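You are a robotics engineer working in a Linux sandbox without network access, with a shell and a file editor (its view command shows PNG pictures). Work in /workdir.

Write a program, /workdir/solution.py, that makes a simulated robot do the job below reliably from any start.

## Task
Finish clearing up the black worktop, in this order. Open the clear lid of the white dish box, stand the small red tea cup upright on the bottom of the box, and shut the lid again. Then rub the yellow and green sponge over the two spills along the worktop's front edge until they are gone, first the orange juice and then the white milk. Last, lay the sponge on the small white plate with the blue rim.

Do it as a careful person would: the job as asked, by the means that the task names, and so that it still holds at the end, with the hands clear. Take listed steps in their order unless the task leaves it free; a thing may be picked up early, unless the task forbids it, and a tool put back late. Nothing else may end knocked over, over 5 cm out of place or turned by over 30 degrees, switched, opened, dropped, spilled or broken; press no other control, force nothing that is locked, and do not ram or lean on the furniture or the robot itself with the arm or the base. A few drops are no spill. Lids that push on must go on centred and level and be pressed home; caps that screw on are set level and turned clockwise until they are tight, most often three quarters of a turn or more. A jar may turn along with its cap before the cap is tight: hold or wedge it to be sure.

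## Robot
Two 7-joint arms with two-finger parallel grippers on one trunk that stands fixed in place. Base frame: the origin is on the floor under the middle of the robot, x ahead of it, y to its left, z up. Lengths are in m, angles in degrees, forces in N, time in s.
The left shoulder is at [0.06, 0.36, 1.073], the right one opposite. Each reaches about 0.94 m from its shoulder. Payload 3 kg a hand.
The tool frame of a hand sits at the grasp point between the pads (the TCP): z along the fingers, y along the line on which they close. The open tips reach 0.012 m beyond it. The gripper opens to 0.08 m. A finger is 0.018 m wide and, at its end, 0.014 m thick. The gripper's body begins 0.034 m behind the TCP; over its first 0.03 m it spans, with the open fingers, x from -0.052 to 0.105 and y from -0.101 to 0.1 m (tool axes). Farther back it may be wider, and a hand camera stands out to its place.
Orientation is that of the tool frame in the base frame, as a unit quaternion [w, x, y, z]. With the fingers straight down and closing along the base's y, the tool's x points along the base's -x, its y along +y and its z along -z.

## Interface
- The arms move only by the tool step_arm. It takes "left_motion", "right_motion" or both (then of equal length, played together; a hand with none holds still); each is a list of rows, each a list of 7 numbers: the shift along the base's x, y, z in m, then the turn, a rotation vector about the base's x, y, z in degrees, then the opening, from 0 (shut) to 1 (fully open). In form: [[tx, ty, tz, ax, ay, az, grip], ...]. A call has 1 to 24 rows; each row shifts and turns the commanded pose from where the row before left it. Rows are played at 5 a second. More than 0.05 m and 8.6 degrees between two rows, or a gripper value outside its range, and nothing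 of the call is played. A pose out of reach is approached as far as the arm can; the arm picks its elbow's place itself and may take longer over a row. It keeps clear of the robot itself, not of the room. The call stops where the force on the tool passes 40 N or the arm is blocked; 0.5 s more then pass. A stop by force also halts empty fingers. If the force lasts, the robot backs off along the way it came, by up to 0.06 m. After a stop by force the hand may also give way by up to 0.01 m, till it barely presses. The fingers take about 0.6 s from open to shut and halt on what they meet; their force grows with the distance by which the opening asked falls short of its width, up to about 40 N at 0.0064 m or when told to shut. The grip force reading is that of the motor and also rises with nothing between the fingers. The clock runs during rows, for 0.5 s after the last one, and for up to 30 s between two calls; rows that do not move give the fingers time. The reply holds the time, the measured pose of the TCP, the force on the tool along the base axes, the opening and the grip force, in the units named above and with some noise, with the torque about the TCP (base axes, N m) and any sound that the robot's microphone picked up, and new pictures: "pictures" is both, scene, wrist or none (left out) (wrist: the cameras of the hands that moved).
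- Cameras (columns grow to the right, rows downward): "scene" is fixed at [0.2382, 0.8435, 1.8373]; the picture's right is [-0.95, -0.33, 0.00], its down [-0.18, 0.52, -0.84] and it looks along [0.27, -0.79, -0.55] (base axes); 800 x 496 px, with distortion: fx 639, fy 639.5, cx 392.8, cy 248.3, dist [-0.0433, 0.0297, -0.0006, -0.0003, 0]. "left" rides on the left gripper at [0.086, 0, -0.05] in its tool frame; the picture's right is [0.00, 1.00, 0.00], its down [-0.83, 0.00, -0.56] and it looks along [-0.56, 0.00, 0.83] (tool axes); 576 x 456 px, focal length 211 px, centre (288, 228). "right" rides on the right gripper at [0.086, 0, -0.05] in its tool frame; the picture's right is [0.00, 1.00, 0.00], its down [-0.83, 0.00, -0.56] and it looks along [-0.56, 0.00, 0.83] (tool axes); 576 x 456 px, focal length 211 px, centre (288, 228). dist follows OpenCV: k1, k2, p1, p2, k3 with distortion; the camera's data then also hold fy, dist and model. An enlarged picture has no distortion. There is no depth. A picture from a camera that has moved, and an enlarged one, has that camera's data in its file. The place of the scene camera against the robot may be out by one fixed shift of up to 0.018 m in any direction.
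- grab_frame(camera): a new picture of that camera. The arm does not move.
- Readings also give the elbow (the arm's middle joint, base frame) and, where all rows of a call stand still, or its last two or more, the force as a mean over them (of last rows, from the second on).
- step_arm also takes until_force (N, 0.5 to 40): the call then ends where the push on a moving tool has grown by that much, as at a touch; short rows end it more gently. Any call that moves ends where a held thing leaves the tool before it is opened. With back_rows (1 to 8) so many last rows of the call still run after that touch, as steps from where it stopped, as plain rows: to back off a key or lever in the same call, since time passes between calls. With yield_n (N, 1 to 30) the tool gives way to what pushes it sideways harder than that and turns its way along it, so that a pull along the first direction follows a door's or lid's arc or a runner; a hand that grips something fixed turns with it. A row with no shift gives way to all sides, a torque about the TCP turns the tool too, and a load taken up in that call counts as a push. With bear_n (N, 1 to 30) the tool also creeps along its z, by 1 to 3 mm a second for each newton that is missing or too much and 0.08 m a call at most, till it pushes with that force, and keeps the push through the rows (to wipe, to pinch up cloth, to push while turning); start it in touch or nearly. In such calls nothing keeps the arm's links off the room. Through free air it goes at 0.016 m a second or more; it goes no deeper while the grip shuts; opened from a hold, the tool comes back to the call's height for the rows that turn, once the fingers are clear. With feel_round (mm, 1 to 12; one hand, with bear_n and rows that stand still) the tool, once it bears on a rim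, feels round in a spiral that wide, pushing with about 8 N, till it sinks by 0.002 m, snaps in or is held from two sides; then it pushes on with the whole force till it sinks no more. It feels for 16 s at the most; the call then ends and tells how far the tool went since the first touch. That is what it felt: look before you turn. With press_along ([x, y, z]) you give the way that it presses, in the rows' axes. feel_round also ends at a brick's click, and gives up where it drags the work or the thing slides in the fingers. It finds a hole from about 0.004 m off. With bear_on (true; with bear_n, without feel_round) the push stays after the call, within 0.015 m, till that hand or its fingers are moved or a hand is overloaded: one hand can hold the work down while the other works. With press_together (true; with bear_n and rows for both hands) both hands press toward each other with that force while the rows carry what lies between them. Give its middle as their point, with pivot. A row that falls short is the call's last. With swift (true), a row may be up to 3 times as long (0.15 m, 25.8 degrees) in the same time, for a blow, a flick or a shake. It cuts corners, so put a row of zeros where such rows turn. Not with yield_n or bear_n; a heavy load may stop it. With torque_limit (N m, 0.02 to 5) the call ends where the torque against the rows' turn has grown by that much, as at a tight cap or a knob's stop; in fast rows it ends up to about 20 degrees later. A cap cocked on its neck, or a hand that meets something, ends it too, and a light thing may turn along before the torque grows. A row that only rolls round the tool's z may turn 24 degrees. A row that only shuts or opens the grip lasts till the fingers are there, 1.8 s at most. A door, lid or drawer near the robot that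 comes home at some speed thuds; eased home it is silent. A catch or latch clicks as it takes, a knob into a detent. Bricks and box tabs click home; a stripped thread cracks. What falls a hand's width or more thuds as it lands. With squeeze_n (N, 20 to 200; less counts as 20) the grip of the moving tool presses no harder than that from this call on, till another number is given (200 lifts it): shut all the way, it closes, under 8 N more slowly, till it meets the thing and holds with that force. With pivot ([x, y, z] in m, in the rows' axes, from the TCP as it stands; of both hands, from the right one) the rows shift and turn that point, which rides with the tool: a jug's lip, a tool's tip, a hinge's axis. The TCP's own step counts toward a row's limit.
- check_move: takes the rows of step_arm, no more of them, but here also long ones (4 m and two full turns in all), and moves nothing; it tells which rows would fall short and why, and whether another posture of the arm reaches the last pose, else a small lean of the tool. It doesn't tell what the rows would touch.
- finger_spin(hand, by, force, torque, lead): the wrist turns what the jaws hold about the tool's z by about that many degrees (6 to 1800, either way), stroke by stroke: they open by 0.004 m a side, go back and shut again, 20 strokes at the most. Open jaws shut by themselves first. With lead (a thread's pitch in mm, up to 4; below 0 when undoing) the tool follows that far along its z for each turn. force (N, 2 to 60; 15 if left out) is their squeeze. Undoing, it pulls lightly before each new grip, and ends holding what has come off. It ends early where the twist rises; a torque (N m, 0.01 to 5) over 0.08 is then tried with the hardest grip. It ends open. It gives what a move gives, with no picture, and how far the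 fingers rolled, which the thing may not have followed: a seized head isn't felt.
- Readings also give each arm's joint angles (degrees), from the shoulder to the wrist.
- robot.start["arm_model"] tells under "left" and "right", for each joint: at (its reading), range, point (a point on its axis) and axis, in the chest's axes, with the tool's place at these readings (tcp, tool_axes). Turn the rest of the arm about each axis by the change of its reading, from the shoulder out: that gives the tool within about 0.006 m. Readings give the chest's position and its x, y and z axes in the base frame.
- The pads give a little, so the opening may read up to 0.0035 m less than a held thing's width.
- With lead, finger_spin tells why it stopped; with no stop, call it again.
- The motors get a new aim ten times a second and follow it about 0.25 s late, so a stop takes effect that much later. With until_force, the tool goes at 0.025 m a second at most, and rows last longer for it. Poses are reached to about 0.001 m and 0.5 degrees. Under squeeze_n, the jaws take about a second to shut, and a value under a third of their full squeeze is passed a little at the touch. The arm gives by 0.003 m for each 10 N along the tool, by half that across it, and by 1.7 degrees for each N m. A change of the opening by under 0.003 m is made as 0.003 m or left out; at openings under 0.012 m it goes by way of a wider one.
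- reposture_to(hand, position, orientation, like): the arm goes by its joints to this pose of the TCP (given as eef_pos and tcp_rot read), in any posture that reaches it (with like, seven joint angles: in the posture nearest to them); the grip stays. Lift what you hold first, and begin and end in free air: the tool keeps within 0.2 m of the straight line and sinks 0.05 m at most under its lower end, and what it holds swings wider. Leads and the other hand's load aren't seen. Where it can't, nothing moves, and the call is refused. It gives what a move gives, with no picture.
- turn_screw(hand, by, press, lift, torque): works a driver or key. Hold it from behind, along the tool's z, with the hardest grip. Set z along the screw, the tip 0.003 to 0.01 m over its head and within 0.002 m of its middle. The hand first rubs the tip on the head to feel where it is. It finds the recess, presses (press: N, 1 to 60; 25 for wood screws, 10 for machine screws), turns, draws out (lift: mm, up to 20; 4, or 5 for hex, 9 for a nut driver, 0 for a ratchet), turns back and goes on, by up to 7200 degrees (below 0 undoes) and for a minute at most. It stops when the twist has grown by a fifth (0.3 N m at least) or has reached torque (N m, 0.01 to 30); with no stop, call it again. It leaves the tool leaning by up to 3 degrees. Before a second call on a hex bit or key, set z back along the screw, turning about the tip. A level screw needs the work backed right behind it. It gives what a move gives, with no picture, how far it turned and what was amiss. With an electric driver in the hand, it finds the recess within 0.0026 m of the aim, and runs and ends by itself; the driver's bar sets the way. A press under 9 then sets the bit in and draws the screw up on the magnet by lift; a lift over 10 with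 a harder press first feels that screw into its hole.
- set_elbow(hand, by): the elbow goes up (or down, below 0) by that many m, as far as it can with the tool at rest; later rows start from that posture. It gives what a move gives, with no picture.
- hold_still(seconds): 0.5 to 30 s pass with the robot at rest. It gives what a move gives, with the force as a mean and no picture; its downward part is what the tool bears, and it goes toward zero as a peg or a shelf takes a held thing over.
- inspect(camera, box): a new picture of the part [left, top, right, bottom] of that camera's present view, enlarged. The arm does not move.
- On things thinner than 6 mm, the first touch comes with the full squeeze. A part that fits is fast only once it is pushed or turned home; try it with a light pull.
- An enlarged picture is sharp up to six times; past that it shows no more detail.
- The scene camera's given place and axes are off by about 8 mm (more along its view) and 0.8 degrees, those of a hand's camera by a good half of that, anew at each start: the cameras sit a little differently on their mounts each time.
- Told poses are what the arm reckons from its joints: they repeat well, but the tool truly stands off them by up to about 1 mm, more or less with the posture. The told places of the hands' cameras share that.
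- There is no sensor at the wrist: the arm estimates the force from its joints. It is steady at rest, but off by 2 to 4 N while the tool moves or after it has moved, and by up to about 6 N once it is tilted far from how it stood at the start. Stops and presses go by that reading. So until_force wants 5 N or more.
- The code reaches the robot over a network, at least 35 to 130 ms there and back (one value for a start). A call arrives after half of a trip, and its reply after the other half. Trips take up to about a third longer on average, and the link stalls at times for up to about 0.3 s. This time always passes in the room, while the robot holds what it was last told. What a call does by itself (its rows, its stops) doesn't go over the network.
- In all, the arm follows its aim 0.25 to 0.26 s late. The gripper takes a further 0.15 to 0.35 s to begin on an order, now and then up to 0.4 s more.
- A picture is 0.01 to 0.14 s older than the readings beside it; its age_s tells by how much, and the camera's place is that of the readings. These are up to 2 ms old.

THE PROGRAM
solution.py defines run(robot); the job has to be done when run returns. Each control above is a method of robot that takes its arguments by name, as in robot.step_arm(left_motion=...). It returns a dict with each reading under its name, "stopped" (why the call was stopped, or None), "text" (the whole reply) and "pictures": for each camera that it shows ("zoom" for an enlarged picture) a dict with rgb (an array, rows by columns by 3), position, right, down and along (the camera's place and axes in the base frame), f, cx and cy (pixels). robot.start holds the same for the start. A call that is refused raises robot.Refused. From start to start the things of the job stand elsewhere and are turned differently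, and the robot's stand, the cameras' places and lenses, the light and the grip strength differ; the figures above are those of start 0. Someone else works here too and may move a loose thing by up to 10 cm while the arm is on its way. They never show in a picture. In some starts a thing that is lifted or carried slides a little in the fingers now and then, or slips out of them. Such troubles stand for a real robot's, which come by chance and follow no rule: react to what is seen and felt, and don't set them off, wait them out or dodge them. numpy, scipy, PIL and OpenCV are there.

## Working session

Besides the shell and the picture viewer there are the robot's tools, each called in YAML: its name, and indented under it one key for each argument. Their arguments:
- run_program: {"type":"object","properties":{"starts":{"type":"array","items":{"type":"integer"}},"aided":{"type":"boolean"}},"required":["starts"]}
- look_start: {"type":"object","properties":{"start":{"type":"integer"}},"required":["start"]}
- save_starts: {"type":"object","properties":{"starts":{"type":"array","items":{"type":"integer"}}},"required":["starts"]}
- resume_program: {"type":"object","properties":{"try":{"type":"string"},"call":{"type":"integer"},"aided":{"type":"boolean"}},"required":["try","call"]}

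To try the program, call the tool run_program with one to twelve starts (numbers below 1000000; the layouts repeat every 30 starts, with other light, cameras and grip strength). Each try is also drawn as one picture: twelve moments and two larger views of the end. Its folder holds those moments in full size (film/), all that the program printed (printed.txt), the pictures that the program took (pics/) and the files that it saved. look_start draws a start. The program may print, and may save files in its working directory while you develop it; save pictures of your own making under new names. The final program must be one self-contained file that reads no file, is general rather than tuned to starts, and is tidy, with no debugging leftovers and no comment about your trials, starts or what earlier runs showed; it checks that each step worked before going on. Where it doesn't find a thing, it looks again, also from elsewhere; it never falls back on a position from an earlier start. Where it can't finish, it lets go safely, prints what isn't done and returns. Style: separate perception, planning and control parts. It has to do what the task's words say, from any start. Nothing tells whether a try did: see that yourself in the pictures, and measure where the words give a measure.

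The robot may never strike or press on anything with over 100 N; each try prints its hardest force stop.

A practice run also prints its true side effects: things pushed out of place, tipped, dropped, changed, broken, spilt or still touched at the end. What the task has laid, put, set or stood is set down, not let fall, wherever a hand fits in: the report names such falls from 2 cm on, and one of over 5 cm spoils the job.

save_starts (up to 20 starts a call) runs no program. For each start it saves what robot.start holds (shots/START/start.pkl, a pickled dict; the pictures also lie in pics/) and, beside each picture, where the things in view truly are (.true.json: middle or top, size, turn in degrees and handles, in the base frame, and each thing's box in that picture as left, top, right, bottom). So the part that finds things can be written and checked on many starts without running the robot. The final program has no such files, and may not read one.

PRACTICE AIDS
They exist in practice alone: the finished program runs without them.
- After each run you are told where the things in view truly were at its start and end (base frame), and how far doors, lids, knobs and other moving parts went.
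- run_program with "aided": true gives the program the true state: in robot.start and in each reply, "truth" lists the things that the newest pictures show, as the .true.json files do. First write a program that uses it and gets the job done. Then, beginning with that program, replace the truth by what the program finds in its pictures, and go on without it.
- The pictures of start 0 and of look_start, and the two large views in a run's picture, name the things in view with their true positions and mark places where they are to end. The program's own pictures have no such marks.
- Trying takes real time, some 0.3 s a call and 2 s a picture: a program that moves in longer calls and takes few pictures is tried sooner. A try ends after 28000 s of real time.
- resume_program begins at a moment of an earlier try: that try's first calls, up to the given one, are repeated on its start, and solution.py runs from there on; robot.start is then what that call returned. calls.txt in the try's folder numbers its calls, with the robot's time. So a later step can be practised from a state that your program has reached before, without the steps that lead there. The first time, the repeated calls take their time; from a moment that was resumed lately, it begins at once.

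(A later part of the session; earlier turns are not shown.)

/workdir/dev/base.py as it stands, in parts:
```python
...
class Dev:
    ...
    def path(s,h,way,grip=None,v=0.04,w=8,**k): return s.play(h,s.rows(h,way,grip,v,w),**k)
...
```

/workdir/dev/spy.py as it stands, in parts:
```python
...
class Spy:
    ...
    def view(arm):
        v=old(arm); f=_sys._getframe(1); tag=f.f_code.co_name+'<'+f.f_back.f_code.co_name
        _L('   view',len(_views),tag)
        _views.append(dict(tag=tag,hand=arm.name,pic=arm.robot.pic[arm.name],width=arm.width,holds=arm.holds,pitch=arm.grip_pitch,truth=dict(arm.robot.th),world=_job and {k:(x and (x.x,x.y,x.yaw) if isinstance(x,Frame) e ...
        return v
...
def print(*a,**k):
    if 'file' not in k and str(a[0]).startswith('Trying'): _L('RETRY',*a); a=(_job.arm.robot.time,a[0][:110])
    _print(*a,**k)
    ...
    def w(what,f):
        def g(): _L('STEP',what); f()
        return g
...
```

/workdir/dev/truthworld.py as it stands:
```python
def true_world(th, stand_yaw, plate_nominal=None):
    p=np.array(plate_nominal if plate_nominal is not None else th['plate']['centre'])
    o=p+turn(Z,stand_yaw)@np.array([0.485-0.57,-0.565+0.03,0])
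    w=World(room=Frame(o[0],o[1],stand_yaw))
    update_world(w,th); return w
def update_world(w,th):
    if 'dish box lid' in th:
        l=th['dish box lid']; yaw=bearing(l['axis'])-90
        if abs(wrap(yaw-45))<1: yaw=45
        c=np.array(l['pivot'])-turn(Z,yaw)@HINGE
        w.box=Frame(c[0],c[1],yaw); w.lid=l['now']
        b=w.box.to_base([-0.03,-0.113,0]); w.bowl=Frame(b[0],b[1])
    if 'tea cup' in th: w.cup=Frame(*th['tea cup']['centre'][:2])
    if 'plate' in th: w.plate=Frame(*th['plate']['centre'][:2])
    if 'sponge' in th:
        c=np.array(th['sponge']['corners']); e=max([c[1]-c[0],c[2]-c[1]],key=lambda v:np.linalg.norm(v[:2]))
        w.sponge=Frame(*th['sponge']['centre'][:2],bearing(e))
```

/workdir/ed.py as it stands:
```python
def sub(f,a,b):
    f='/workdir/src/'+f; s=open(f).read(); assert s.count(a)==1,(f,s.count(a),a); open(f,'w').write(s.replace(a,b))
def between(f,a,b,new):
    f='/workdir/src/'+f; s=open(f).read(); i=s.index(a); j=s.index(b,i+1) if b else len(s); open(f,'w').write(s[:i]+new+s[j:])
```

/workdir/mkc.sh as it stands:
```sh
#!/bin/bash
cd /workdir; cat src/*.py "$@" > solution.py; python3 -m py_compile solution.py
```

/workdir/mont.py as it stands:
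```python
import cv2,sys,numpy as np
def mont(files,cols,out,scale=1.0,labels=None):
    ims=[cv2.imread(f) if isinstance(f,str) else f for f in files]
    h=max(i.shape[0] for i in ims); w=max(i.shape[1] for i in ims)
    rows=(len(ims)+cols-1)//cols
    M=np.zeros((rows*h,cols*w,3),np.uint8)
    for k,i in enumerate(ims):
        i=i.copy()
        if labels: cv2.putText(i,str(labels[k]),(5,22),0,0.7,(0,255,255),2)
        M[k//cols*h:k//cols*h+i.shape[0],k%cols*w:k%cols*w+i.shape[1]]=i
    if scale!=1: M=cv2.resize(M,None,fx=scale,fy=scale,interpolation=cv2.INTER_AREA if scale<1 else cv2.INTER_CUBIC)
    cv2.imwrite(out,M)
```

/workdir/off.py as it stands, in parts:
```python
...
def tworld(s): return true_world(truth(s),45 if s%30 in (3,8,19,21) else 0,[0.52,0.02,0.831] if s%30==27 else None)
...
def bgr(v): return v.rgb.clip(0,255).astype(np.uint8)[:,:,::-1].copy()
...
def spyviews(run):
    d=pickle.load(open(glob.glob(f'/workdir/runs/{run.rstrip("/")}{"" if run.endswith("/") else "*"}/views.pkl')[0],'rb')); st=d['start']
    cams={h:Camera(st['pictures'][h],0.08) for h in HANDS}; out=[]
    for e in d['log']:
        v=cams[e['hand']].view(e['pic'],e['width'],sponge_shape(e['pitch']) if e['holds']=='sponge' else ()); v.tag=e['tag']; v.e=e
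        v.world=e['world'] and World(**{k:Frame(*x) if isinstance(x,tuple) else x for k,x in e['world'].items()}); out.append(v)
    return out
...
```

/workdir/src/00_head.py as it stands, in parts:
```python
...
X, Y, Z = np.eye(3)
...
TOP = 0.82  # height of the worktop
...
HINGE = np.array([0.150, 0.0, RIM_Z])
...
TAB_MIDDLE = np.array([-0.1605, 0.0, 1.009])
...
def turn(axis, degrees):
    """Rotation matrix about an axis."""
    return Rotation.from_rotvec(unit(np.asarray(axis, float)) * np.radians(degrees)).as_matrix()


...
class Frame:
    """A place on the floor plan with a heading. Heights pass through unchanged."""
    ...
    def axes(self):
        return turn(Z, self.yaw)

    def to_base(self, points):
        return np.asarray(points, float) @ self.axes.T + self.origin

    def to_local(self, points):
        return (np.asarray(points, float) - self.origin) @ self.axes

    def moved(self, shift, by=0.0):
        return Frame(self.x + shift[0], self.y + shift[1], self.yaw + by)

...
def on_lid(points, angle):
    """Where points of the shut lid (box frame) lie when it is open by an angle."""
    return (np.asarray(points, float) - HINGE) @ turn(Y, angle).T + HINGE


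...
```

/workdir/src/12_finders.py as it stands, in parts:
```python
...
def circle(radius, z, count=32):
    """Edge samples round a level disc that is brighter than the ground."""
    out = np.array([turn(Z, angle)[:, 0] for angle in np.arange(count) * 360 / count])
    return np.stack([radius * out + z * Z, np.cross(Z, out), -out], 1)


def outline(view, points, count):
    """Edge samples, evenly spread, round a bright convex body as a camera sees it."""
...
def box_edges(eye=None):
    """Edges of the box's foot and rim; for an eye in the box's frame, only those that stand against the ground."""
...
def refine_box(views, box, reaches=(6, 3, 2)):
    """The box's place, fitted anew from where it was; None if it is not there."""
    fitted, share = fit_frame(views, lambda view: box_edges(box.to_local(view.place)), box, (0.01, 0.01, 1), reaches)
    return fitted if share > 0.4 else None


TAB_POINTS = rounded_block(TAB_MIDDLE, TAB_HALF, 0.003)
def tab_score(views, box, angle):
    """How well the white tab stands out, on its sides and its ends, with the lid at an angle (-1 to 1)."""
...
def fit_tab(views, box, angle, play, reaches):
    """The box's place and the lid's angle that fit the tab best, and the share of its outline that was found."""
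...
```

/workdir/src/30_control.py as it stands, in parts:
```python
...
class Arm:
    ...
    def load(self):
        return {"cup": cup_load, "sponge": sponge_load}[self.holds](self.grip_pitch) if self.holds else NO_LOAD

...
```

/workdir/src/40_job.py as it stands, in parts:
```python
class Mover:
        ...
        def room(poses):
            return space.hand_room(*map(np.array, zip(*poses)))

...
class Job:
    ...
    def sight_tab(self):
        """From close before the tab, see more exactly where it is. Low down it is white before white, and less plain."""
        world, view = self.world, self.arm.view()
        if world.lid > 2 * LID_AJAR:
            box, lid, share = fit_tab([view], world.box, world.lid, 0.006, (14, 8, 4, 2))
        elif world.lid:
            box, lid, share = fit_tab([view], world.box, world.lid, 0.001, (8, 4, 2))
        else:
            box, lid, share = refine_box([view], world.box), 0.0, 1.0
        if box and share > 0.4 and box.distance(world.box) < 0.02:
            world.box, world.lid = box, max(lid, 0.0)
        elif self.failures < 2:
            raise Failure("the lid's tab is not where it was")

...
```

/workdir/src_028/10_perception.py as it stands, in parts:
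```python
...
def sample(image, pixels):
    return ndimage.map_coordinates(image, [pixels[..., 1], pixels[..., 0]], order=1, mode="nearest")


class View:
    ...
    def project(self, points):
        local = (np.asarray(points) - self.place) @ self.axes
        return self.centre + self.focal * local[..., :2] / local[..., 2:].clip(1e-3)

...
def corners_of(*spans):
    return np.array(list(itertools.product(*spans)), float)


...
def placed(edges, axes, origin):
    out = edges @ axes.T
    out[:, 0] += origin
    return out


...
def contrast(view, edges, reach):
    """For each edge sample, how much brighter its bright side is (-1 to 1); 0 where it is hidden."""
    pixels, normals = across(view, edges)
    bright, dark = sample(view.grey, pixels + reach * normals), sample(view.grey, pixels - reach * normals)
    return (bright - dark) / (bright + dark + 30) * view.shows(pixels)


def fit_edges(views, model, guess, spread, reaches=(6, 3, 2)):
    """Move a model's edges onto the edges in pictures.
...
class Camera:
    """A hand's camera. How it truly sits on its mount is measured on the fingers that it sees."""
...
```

```bash
cd /workdir; cat > t31.py <<'E'
from off import *
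ims=[]
for run,i,tb,tl in (('032_start163',10,Frame(0.64,-0.285,0),76.2),('032_start163',14,Frame(0.64,-0.285,0),79),('032_start179',10,Frame(0.74,-0.285,0),76.4),('032_start164',10,Frame(0.692,-0.285,0),76.2)):
    V=spyviews(run); v=V[i]; w=v.world; print(v.tag,{k:t for k,t in v.e['truth'].items() if 'lid' in k})
    box,lid,share=fit_tab([v],w.box,w.lid,0.006,(14,8,4,2))
    im=bgr(v); im=cv2.resize((255*(im/255.)**0.7).astype(np.uint8),None,fx=2,fy=2,interpolation=cv2.INTER_CUBIC)
    for b,l,c in ((tb,tl,(0,200,0)),(w.box,w.lid,(255,0,0)),(box,lid,(0,0,255))):
        for p in v.project(outline(v,b.to_base(on_lid(TAB_POINTS,l)),60)[:,0]): cv2.circle(im,(int(p[0]*2+.5),int(p[1]*2+.5)),1,c,-1)
    ims.append(im[300:800,226:926])
    d=pickle.load(open(f'runs/{run}/views.pkl','rb')); c=Camera(d['start']['pictures']['right'],0.08); print(run,c.shift*1000,np.degrees(Rotation.from_matrix(c.twist).as_rotvec()),c.share)
cv2.imwrite('v/a.png',np.vstack([np.hstack(ims[:2]),np.hstack(ims[2:])]))
E
python3 t31.py
```

```text
sight_tab<swing_lid {'dish box lid': {'name': 'dish box lid', 'centre': [0.842, -0.285, 1.16], 'handles': [[0.732, -0.285, 1.299]], 'moves': 'turns', 'axis': [0.0, 1.0, 0.0], 'pivot': [0.79, -0.285, 0.989], 'now': 75.8, 'shut_open': [0.0, 80.0]}}
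032_start163 [ 4.626 -1.507 -4.864] [-0.007  0.011  0.037] 1.0
sight_tab<swing_lid {'dish box lid': {'name': 'dish box lid', 'centre': [0.852, -0.285, 1.156], 'handles': [[0.751, -0.285, 1.302]], 'moves': 'turns', 'axis': [0.0, 1.0, 0.0], 'pivot': [0.79, -0.285, 0.989], 'now': 79.3, 'shut_open': [0.0, 80.0]}}
032_start163 [ 4.626 -1.507 -4.864] [-0.007  0.011  0.037] 1.0
sight_tab<swing_lid {'dish box lid': {'name': 'dish box lid', 'centre': [0.943, -0.285, 1.16], 'handles': [[0.833, -0.285, 1.3]], 'moves': 'turns', 'axis': [0.0, 1.0, 0.0], 'pivot': [0.89, -0.285, 0.989], 'now': 76.0, 'shut_open': [0.0, 80.0]}}
032_start179 [-3.606  0.919 -5.807] [-0.053  0.016 -0.006] 1.0
sight_tab<swing_lid {'dish box lid': {'name': 'dish box lid', 'centre': [0.896, -0.285, 1.16], 'handles': [[0.787, -0.285, 1.3]], 'moves': 'turns', 'axis': [0.0, 1.0, 0.0], 'pivot': [0.842, -0.285, 0.989], 'now': 76.2, 'shut_open': [0.0, 80.0]}}
032_start164 [-2.494 -1.277  5.529] [ 0.096  0.023 -0.052] 0.9821428571428571
```

View /workdir/v/a.png

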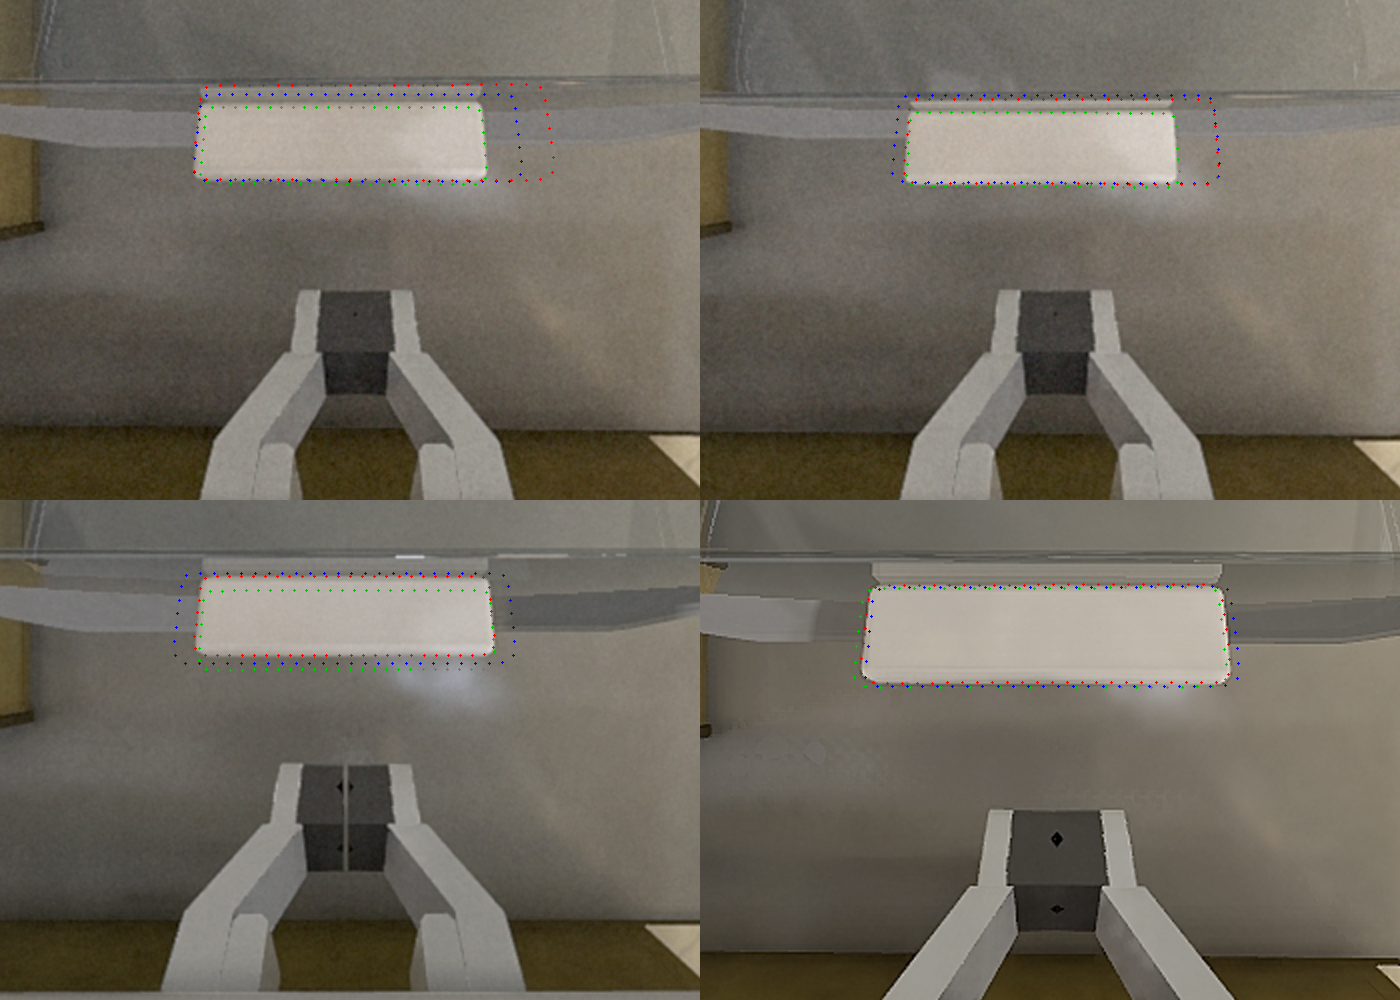

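```bash
cd /workdir; cat > t32.py <<'E'
from off import *
import os,sys
def tilted(view,v):
    """edges as they seem if camera is tilted by v about TCP"""
    R=Rotation.from_rotvec(np.radians(view.axes@[v[0],v[1],0])).as_matrix().T
    return R,view.tcp-R@view.tcp
def fit_cal(views,box,sp=0.4):
    E={v:box_edges(box.to_local(v.place)) for v in views}
    def model(x,view): return placed(placed(E[view],turn(Z,x[2]),x[:3]*[1,1,0]),*tilted(view,x[3:]))
    return fit_edges(views,model,[box.x,box.y,box.yaw,0,0],np.array([.01,.01,1,sp,sp]),(3,2,2))
rows=[]
for r in sorted(glob.glob('runs/02[6-9]_*')+glob.glob('runs/03[0-2]_*')):
    n=int(r.split('start')[1])
    if not os.path.exists(r+'/views.pkl') or n%30 in (9,25): continue
    V=spyviews(os.path.basename(r)+'/')
    if len(V)<3 or not V[1].tag.startswith('sight_tab<swing'): continue
    tb=tworld(n%30).box
    b0=refine_box([V[0]],V[0].world.box); b1=refine_box([V[1]],V[1].world.box)
    x,_=fit_cal([V[0]],b0); x2,_=fit_cal(V[:2],b0)
    e=lambda b:tb.to_local([b[0],b[1],0])[:2]*1000
    rows.append([*e(b0.origin),*e(b1.origin),*e(x),*x[3:],*e(x2),*x2[3:]]); print(r[5:].ljust(13),np.round(rows[-1],1))
rows=np.array(rows); print(rows.mean(0).round(1)); print(rows.std(0).round(1))
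E
python3 t32.py
```

```text
028_start158  [-5.8 -1.1 -2.4 -1.1 -3.8 -1.3 -0.2  0.  -0.1 -0.6 -0.4  0. ]
029_start0    [-1.  -0.8  1.2 -0.8  6.   1.2 -0.6 -0.1  3.8  1.5 -0.5  0. ]
029_start1    [-3.4  5.3 -1.4  5.3  3.1  7.5 -0.6 -0.   1.1  6.2 -0.4 -0.1]
029_start2    [-4.9 -1.9 -1.  -1.9 -3.7 -1.7 -0.1  0.   2.3  1.1 -0.6  0.1]
029_start3    [-2.3  4.3  2.2  4.4  6.4  6.9 -0.8 -0.1  7.   6.6 -0.8 -0.1]
029_start4    [ 0.3  5.6  0.5  5.6  6.5  6.7 -0.6 -0.1  2.3  4.2 -0.2 -0.2]
029_start5    [-5.4  1.4 -1.   1.5 -3.9  1.6 -0.1 -0.   1.9  2.6 -0.6 -0.1]
030_start10   [ 6.9  4.6  5.1  4.6  9.2  4.8 -0.2 -0.1  5.3  2.1  0.1 -0.3]
030_start11   [ 2.1  2.   2.8  2.1 11.4  5.3 -0.8 -0.   5.1  3.7 -0.4 -0. ]
030_start12   [-5.1 -1.2 -0.6 -1.2 -1.4 -0.6 -0.3 -0.   3.   1.3 -0.7 -0. ]
030_start4    [ 0.7  5.4  0.3  5.4  6.5  6.9 -0.5 -0.1  2.   3.3 -0.2 -0.3]
030_start5    [-5.9  1.2 -1.5  1.3 -4.   1.2 -0.2  0.   2.   2.5 -0.7 -0. ]
030_start6    [-2.1 -1.1  0.2 -1.3 -1.8 -0.9 -0.   0.   0.5  1.1 -0.2  0.2]
030_start7    [ 1.8  4.6  2.6  4.6 10.6  6.7 -0.8 -0.1  5.2  7.4 -0.4  0.1]
030_start8    [ 2.8  3.4  4.4  3.4  6.   3.8 -0.3 -0.1  5.7  4.  -0.3 -0. ]
032_start153  [-1.2  0.4  2.3  0.4  6.   2.5 -0.6 -0.1  6.2  3.3 -0.7  0. ]
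032_start163  [-6.8  3.5 -3.7  3.5 -4.1  3.4 -0.2 -0.  -3.1  5.3 -0.3  0.2]
032_start164  [ 0.1  3.6  0.2  3.6  3.3  4.2 -0.3 -0.1  0.6  3.3 -0.1 -0. ]
032_start165  [-4.   3.3 -0.   3.3  1.7  5.5 -0.5 -0.   3.5  5.6 -0.7 -0. ]
032_start166  [-0.3  0.4  0.8  0.4  9.3  3.3 -0.9 -0.1  4.2 -0.5 -0.5 -0.3]
032_start168  [-0.1  4.2  0.5  4.2  5.5  5.9 -0.5 -0.1  2.2  3.3 -0.2 -0.2]
032_start169  [-4.1  3.1  0.   3.4  3.7  5.8 -0.7 -0.   4.7  5.7 -0.8 -0.1]
032_start172  [-1.  -0.3  3.2 -0.3  1.6  0.8 -0.2 -0.   3.8  3.9 -0.4  0.3]
032_start177  [ 1.6  2.   2.5  2.  10.4  4.3 -0.8 -0.1  3.2  2.5 -0.2  0. ]
032_start179  [-5.2 -0.8 -3.3 -0.9 -1.  -0.9 -0.4 -0.  -1.2 -0.9 -0.4 -0. ]
[-1.7  2.1  0.6  2.1  3.3  3.3 -0.5 -0.   2.8  3.1 -0.4 -0. ]
[3.3 2.4 2.2 2.4 5.  2.9 0.3 0.  2.4 2.2 0.2 0.1]
```

```bash
cd /workdir; python3 - <<'E'
from ed import *
between('12_finders.py','def tab_score(','def fit_tab(','''def tab_score(views, box, angle, shifts=np.zeros(3)):
    """How well the white tab stands out, on its sides and its ends, with the lid at an angle (-1 to 1).

    There is one score for each shift of the tab from its place.
    """
    scores = np.zeros(shifts.shape[:-1])
    for view in views:
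        edges = outline(view, box.to_base(on_lid(TAB_POINTS, angle)), 60)
        sides = np.abs(edges[:, 1] @ box.axes[:, 1]) > 0.7
        if 0 < sides.mean() < 1:
            marks = (contrast(view, edges + shifts[..., None, None, :] * X[:, None], 2.5) / 0.08).clip(-1, 1)
            scores += np.minimum(marks[..., sides].mean(-1), marks[..., ~sides].mean(-1)) / len(views)
    return scores


def scan_tab(view, box, angle):
    """From close before the tab of the raised lid: the box's place, the lid's angle and how well they fit."""
    angles = angle + np.arange(-6, 6.1, 0.4)
    shifts = corners_of(np.arange(-0.007, 0.0071, 0.001), np.arange(-0.014, 0.0141, 0.001), [0.0])
    shifts = shifts @ (box.axes @ turn(Y, angle)).T
    scores = np.array([tab_score([view], box, tried, shifts) for tried in angles])
    i, j = np.nonzero(scores > scores.max() - 0.03)
    sideways = box.axes[:, 1] * np.median(shifts[j] @ box.axes[:, 1])
    return box.moved(sideways), float(np.median(angles[i])), scores.max()


''')
E
cat > t33.py <<'E'
from off import *
import os,sys
rows=[]
for r in sorted(glob.glob('runs/02[0-9]_*')+glob.glob('runs/03[0-9]_*')):
    n=int(r.split('start')[1])
    if not os.path.exists(r+'/views.pkl'): continue
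    try: V=spyviews(os.path.basename(r)+'/')
    except Exception: continue
    for i,v in enumerate(V):
        if v.tag.startswith('sight_tab') and v.world.lid>16:
            w=v.world; t0=time.time(); b,l,s=scan_tab(v,w.box,w.lid); dt=time.time()-t0
            b2,l2,s2=fit_tab([v],w.box,w.lid,0.006,(14,8,4,2))
            t=v.e['truth'].get('dish box lid'); P=lambda b,l:b.to_base(on_lid(TAB_MIDDLE,l))
            if t: 
                tb=Frame(*(np.array(t['pivot'])-w.box.axes@HINGE)[:2],w.box.yaw); ref=P(tb,t['now'])
            else: ref=P(b2,l2)
            e=lambda p:((p-ref)@w.box.axes*1000).round(1)
            print(r[5:].ljust(13),i,'T' if t else '-','survey',e(P(w.box,w.lid)),'scan',e(P(b,l)),round(s,2),'old',e(P(b2,l2)),round(s2,2),round(dt,2))
E
python3 t33.py
```

```text
028_start145  13 - survey [-6.5  1.5 -0.4] scan [-0.1  0.5  0.7] 1.0 old [0. 0. 0.] 1.0 0.21
028_start158  11 - survey [-7.9 -1.8  2.1] scan [-0.4  0.2  3.4] 1.0 old [0. 0. 0.] 1.0 0.21
032_start153  10 T survey [-2.5 -0.9 -0.3] scan [0.7 0.1 0.3] 1.0 old [ 0.4 -0.1  0.1] 1.0 0.28
032_start163  10 T survey [-14.3   4.8  -1.4] scan [-1.5 -0.2  1. ] 1.0 old [-24.7   8.7  -2.2] 0.75 0.21
032_start163  14 T survey [-24.4   4.6  -2.7] scan [-0.7 -0.4  0.7] 1.0 old [-19.9   6.1  -2.2] 0.8 0.23
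032_start163  16 T survey [-16.8   4.9  -1.6] scan [-1.8 -1.1  0.8] 1.0 old [-21.5   6.9  -2. ] 0.75 0.23
032_start163  18 T survey [-28.6   5.1  -3.1] scan [-0.6 -0.9  0.6] 1.0 old [-17.6   5.1  -2. ] 0.8 0.22
032_start164  10 T survey [-0.3  2.6 -0.2] scan [1.8 1.1 0.2] 1.0 old [ 1.   1.  -1.1] 1.0 0.28
032_start165  10 T survey [-5.   2.5 -0.2] scan [-0.7  0.5  0.6] 1.0 old [-1.2  0.8  0.6] 1.0 0.22
032_start166  10 T survey [-2.5 -0.2 -0.3] scan [-0.4  0.8  0.1] 1.0 old [-0.8  0.5 -0.5] 1.0 0.24
032_start168  10 T survey [-1.   5.5 -0.1] scan [0.1 2.  0.1] 1.0 old [ 0.1  1.9 -0.6] 1.0 0.21
032_start169  10 T survey [-6.2  3.4 -0.2] scan [0.2 1.4 0.9] 1.0 old [-0.6  1.1  0.6] 1.0 0.33
032_start172  10 T survey [-3.5 -0.2 -0.3] scan [0.8 0.8 0.5] 1.0 old [0.6 0.7 0.6] 1.0 0.35
032_start175  12 T survey [-3.1  1.8 -0. ] scan [-1.   0.8  0.3] 1.0 old [-0.5  0.8 -0.1] 1.0 0.54
032_start177  10 T survey [ 0.9  0.9 -0.1] scan [ 0.9 -1.1 -0.1] 1.0 old [ 0.8 -0.8 -0.2] 1.0 0.33
032_start179  10 T survey [-14.8  -0.6  -1.8] scan [ 0.2 -0.6  1. ] 1.0 old [ 0.4 -0.7 -4. ] 1.0 0.39
032_start179  12 T survey [-13.6  -0.5  -1.6] scan [-0.7 -0.5  0.8] 1.0 old [ 0.4 -0.5 -4. ] 1.0 0.41
032_start179  14 T survey [-13.2  -0.4  -1.5] scan [-0.4 -0.4  0.9] 1.0 old [ 0.5 -0.7 -3.9] 1.0 0.42
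```

```bash
cd /workdir; python3 - <<'E'
from ed import *
sub('40_job.py','''            box, lid, share = fit_tab([view], world.box, world.lid, 0.006, (14, 8, 4, 2))
''','''            box, lid, share = scan_tab(view, world.box, world.lid)
''')
E
./mkc.sh dev/spy.py; cp -r src src_032; ls shots | sort -n | tr '\n' ' '; ls shots/9 shots/9/pics; cat shots/9/pics/000_right.true.json | head -c 2500
```

```text
0 1 2 3 4 5 6 7 8 9 10 11 12 13 14 15 16 17 18 19 20 21 22 23 24 25 26 27 28 29 shots/9:
pics
start.pkl

shots/9/pics:
000_left.json
000_left.png
000_left.true.json
000_right.json
000_right.png
000_right.true.json
000_scene.json
000_scene.png
000_scene.true.json
{"time_s": 0.0, "things": [{"name": "dish box lid", "centre": [0.731, -0.285, 1.081], "handles": [[0.893, -0.294, 1.009]], "moves": "turns", "axis": [-0.05, -1.0, 0.0], "pivot": [0.578, -0.278, 0.989], "now": -0.0, "shut_open": [0.0, 80.0], "box": [217, 219, 356, 311]}, {"name": "tea cup", "centre": [0.462, -0.247, 0.842], "size": [0.06, 0.06, 0.045], "yaw": -110.0, "tilt": 0, "foot_top_z": [0.82, 0.865], "box": [288, 163, 306, 180]}, {"name": "dish box", "top": [0.728, -0.285, 0.825], "size": [0.38, 0.24], "yaw": 87.0}, {"name": "sponge", "centre": [0.64, 0.045, 0.836], "corners": [[0.685, 0.015, 0.823], [0.685, 0.075, 0.823], [0.595, 0.074, 0.837], [0.595, 0.014, 0.823]], "top_z": 0.852, "box": [359, 201, 381, 225]}, {"name": "plate", "centre": [0.47, 0.02, 0.831], "size": [0.15, 0.143, 0.022], "yaw": -90.0, "tilt": 0, "foot_top_z": [0.82, 0.842], "box": [351, 149, 395, 191]}]}
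```

look_start:
  start: 9

```text
time: 0.0
left_eef_pos: [0.3359, -0.0039, 1.4058]
left_tcp_rot: [0.0, 0.0, 1.0, 0.0]
left_force: [0.0, 0.0, 0.0]
left_torque: [0.0, 0.0, 0.0]
left_gripper_width: 0.08
left_gripper_force: 0.0
left_joint angles: [43.0, -7.6, 8.5, 76.4, 1.2, 111.2, 51.8]
left_elbow: [0.0801, 0.325, 1.3971]
right_eef_pos: [0.3016, -0.2779, 1.5153]
right_tcp_rot: [0.0, 0.0, 1.0, 0.0]
right_force: [0.0, 0.0, 0.0]
right_torque: [0.0, 0.0, 0.0]
right_gripper_width: 0.08
right_gripper_force: 0.0
right_joint angles: [7.3, -23.8, 5.5, 69.4, 3.1, 134.3, 14.5]
right_elbow: [0.0069, -0.3591, 1.395]
chest position: [-0.0001, -0.0, 1.0728]
chest axes: [[1.0, -0.0002, 0.0], [0.0002, 1.0, 0.0], [0.0, 0.0, 1.0]]
pictures: runs/033_start9/pics/000_scene.png, runs/033_start9/pics/000_right.png, runs/033_start9/pics/000_left.png
```

View /workdir/runs/033_start9/pics/000_scene.png

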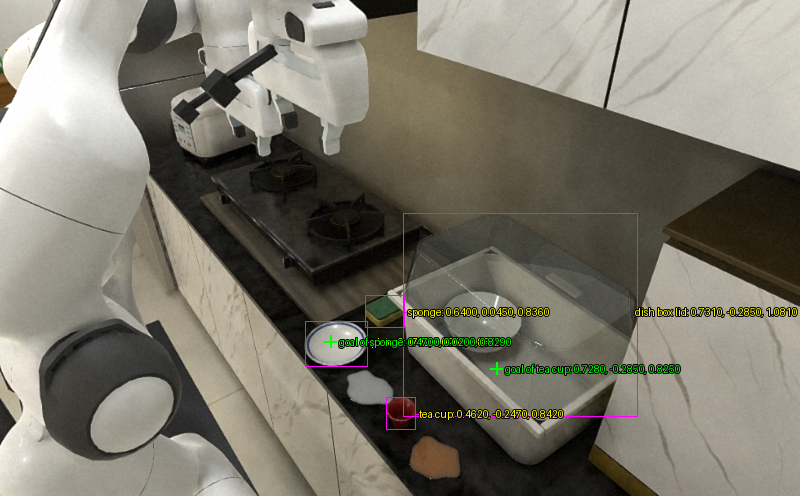

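View /workdir/runs/032_start159/film.png

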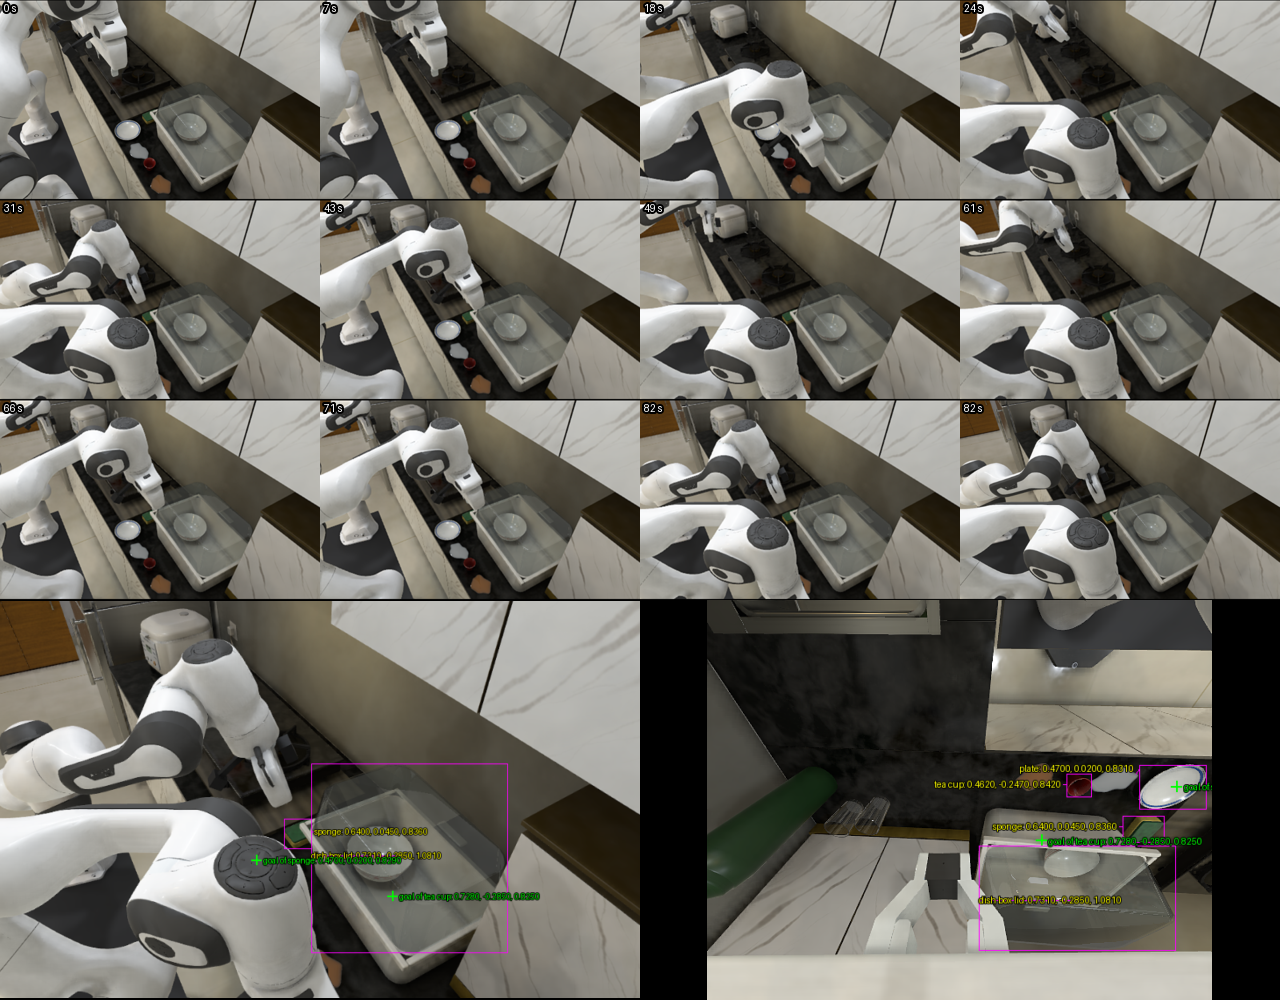

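```bash
cd /workdir; ls runs/032_start164/film; python3 - <<'E'
from off import *
import os
ims=[]
for r in sorted(glob.glob('runs/032_*')):
    if '159' in r: continue
    V=spyviews(os.path.basename(r)+'/'); v=V[-1]; w=v.world
    G=np.stack(np.meshgrid(np.arange(-0.02,0.2,0.001),np.arange(0.0,0.65,0.001),[TOP],indexing='ij'),-1)[:,:,0]
    px=v.project(w.room.to_base(G)); rgb=np.stack([sample(v.rgb[...,c],px) for c in (2,1,0)],-1)
    im=(255*(rgb/255).clip(0,1)**0.55).astype(np.uint8)
    cv2.putText(im,r[-3:],(5,20),0,0.6,(0,255,255)); ims.append(im)
ims.append(np.zeros_like(im))
cv2.imwrite('v/a.png',np.vstack([np.hstack(ims[i:i+2]) for i in range(0,12,2)]))
E
```

```text
00_0s.png
01_18s.png
02_36s.png
03_53s.png
04_71s.png
05_89s.png
06_117s.png
07_141s.png
08_166s.png
09_199s.png
10_243s.png
11_278s.png
```

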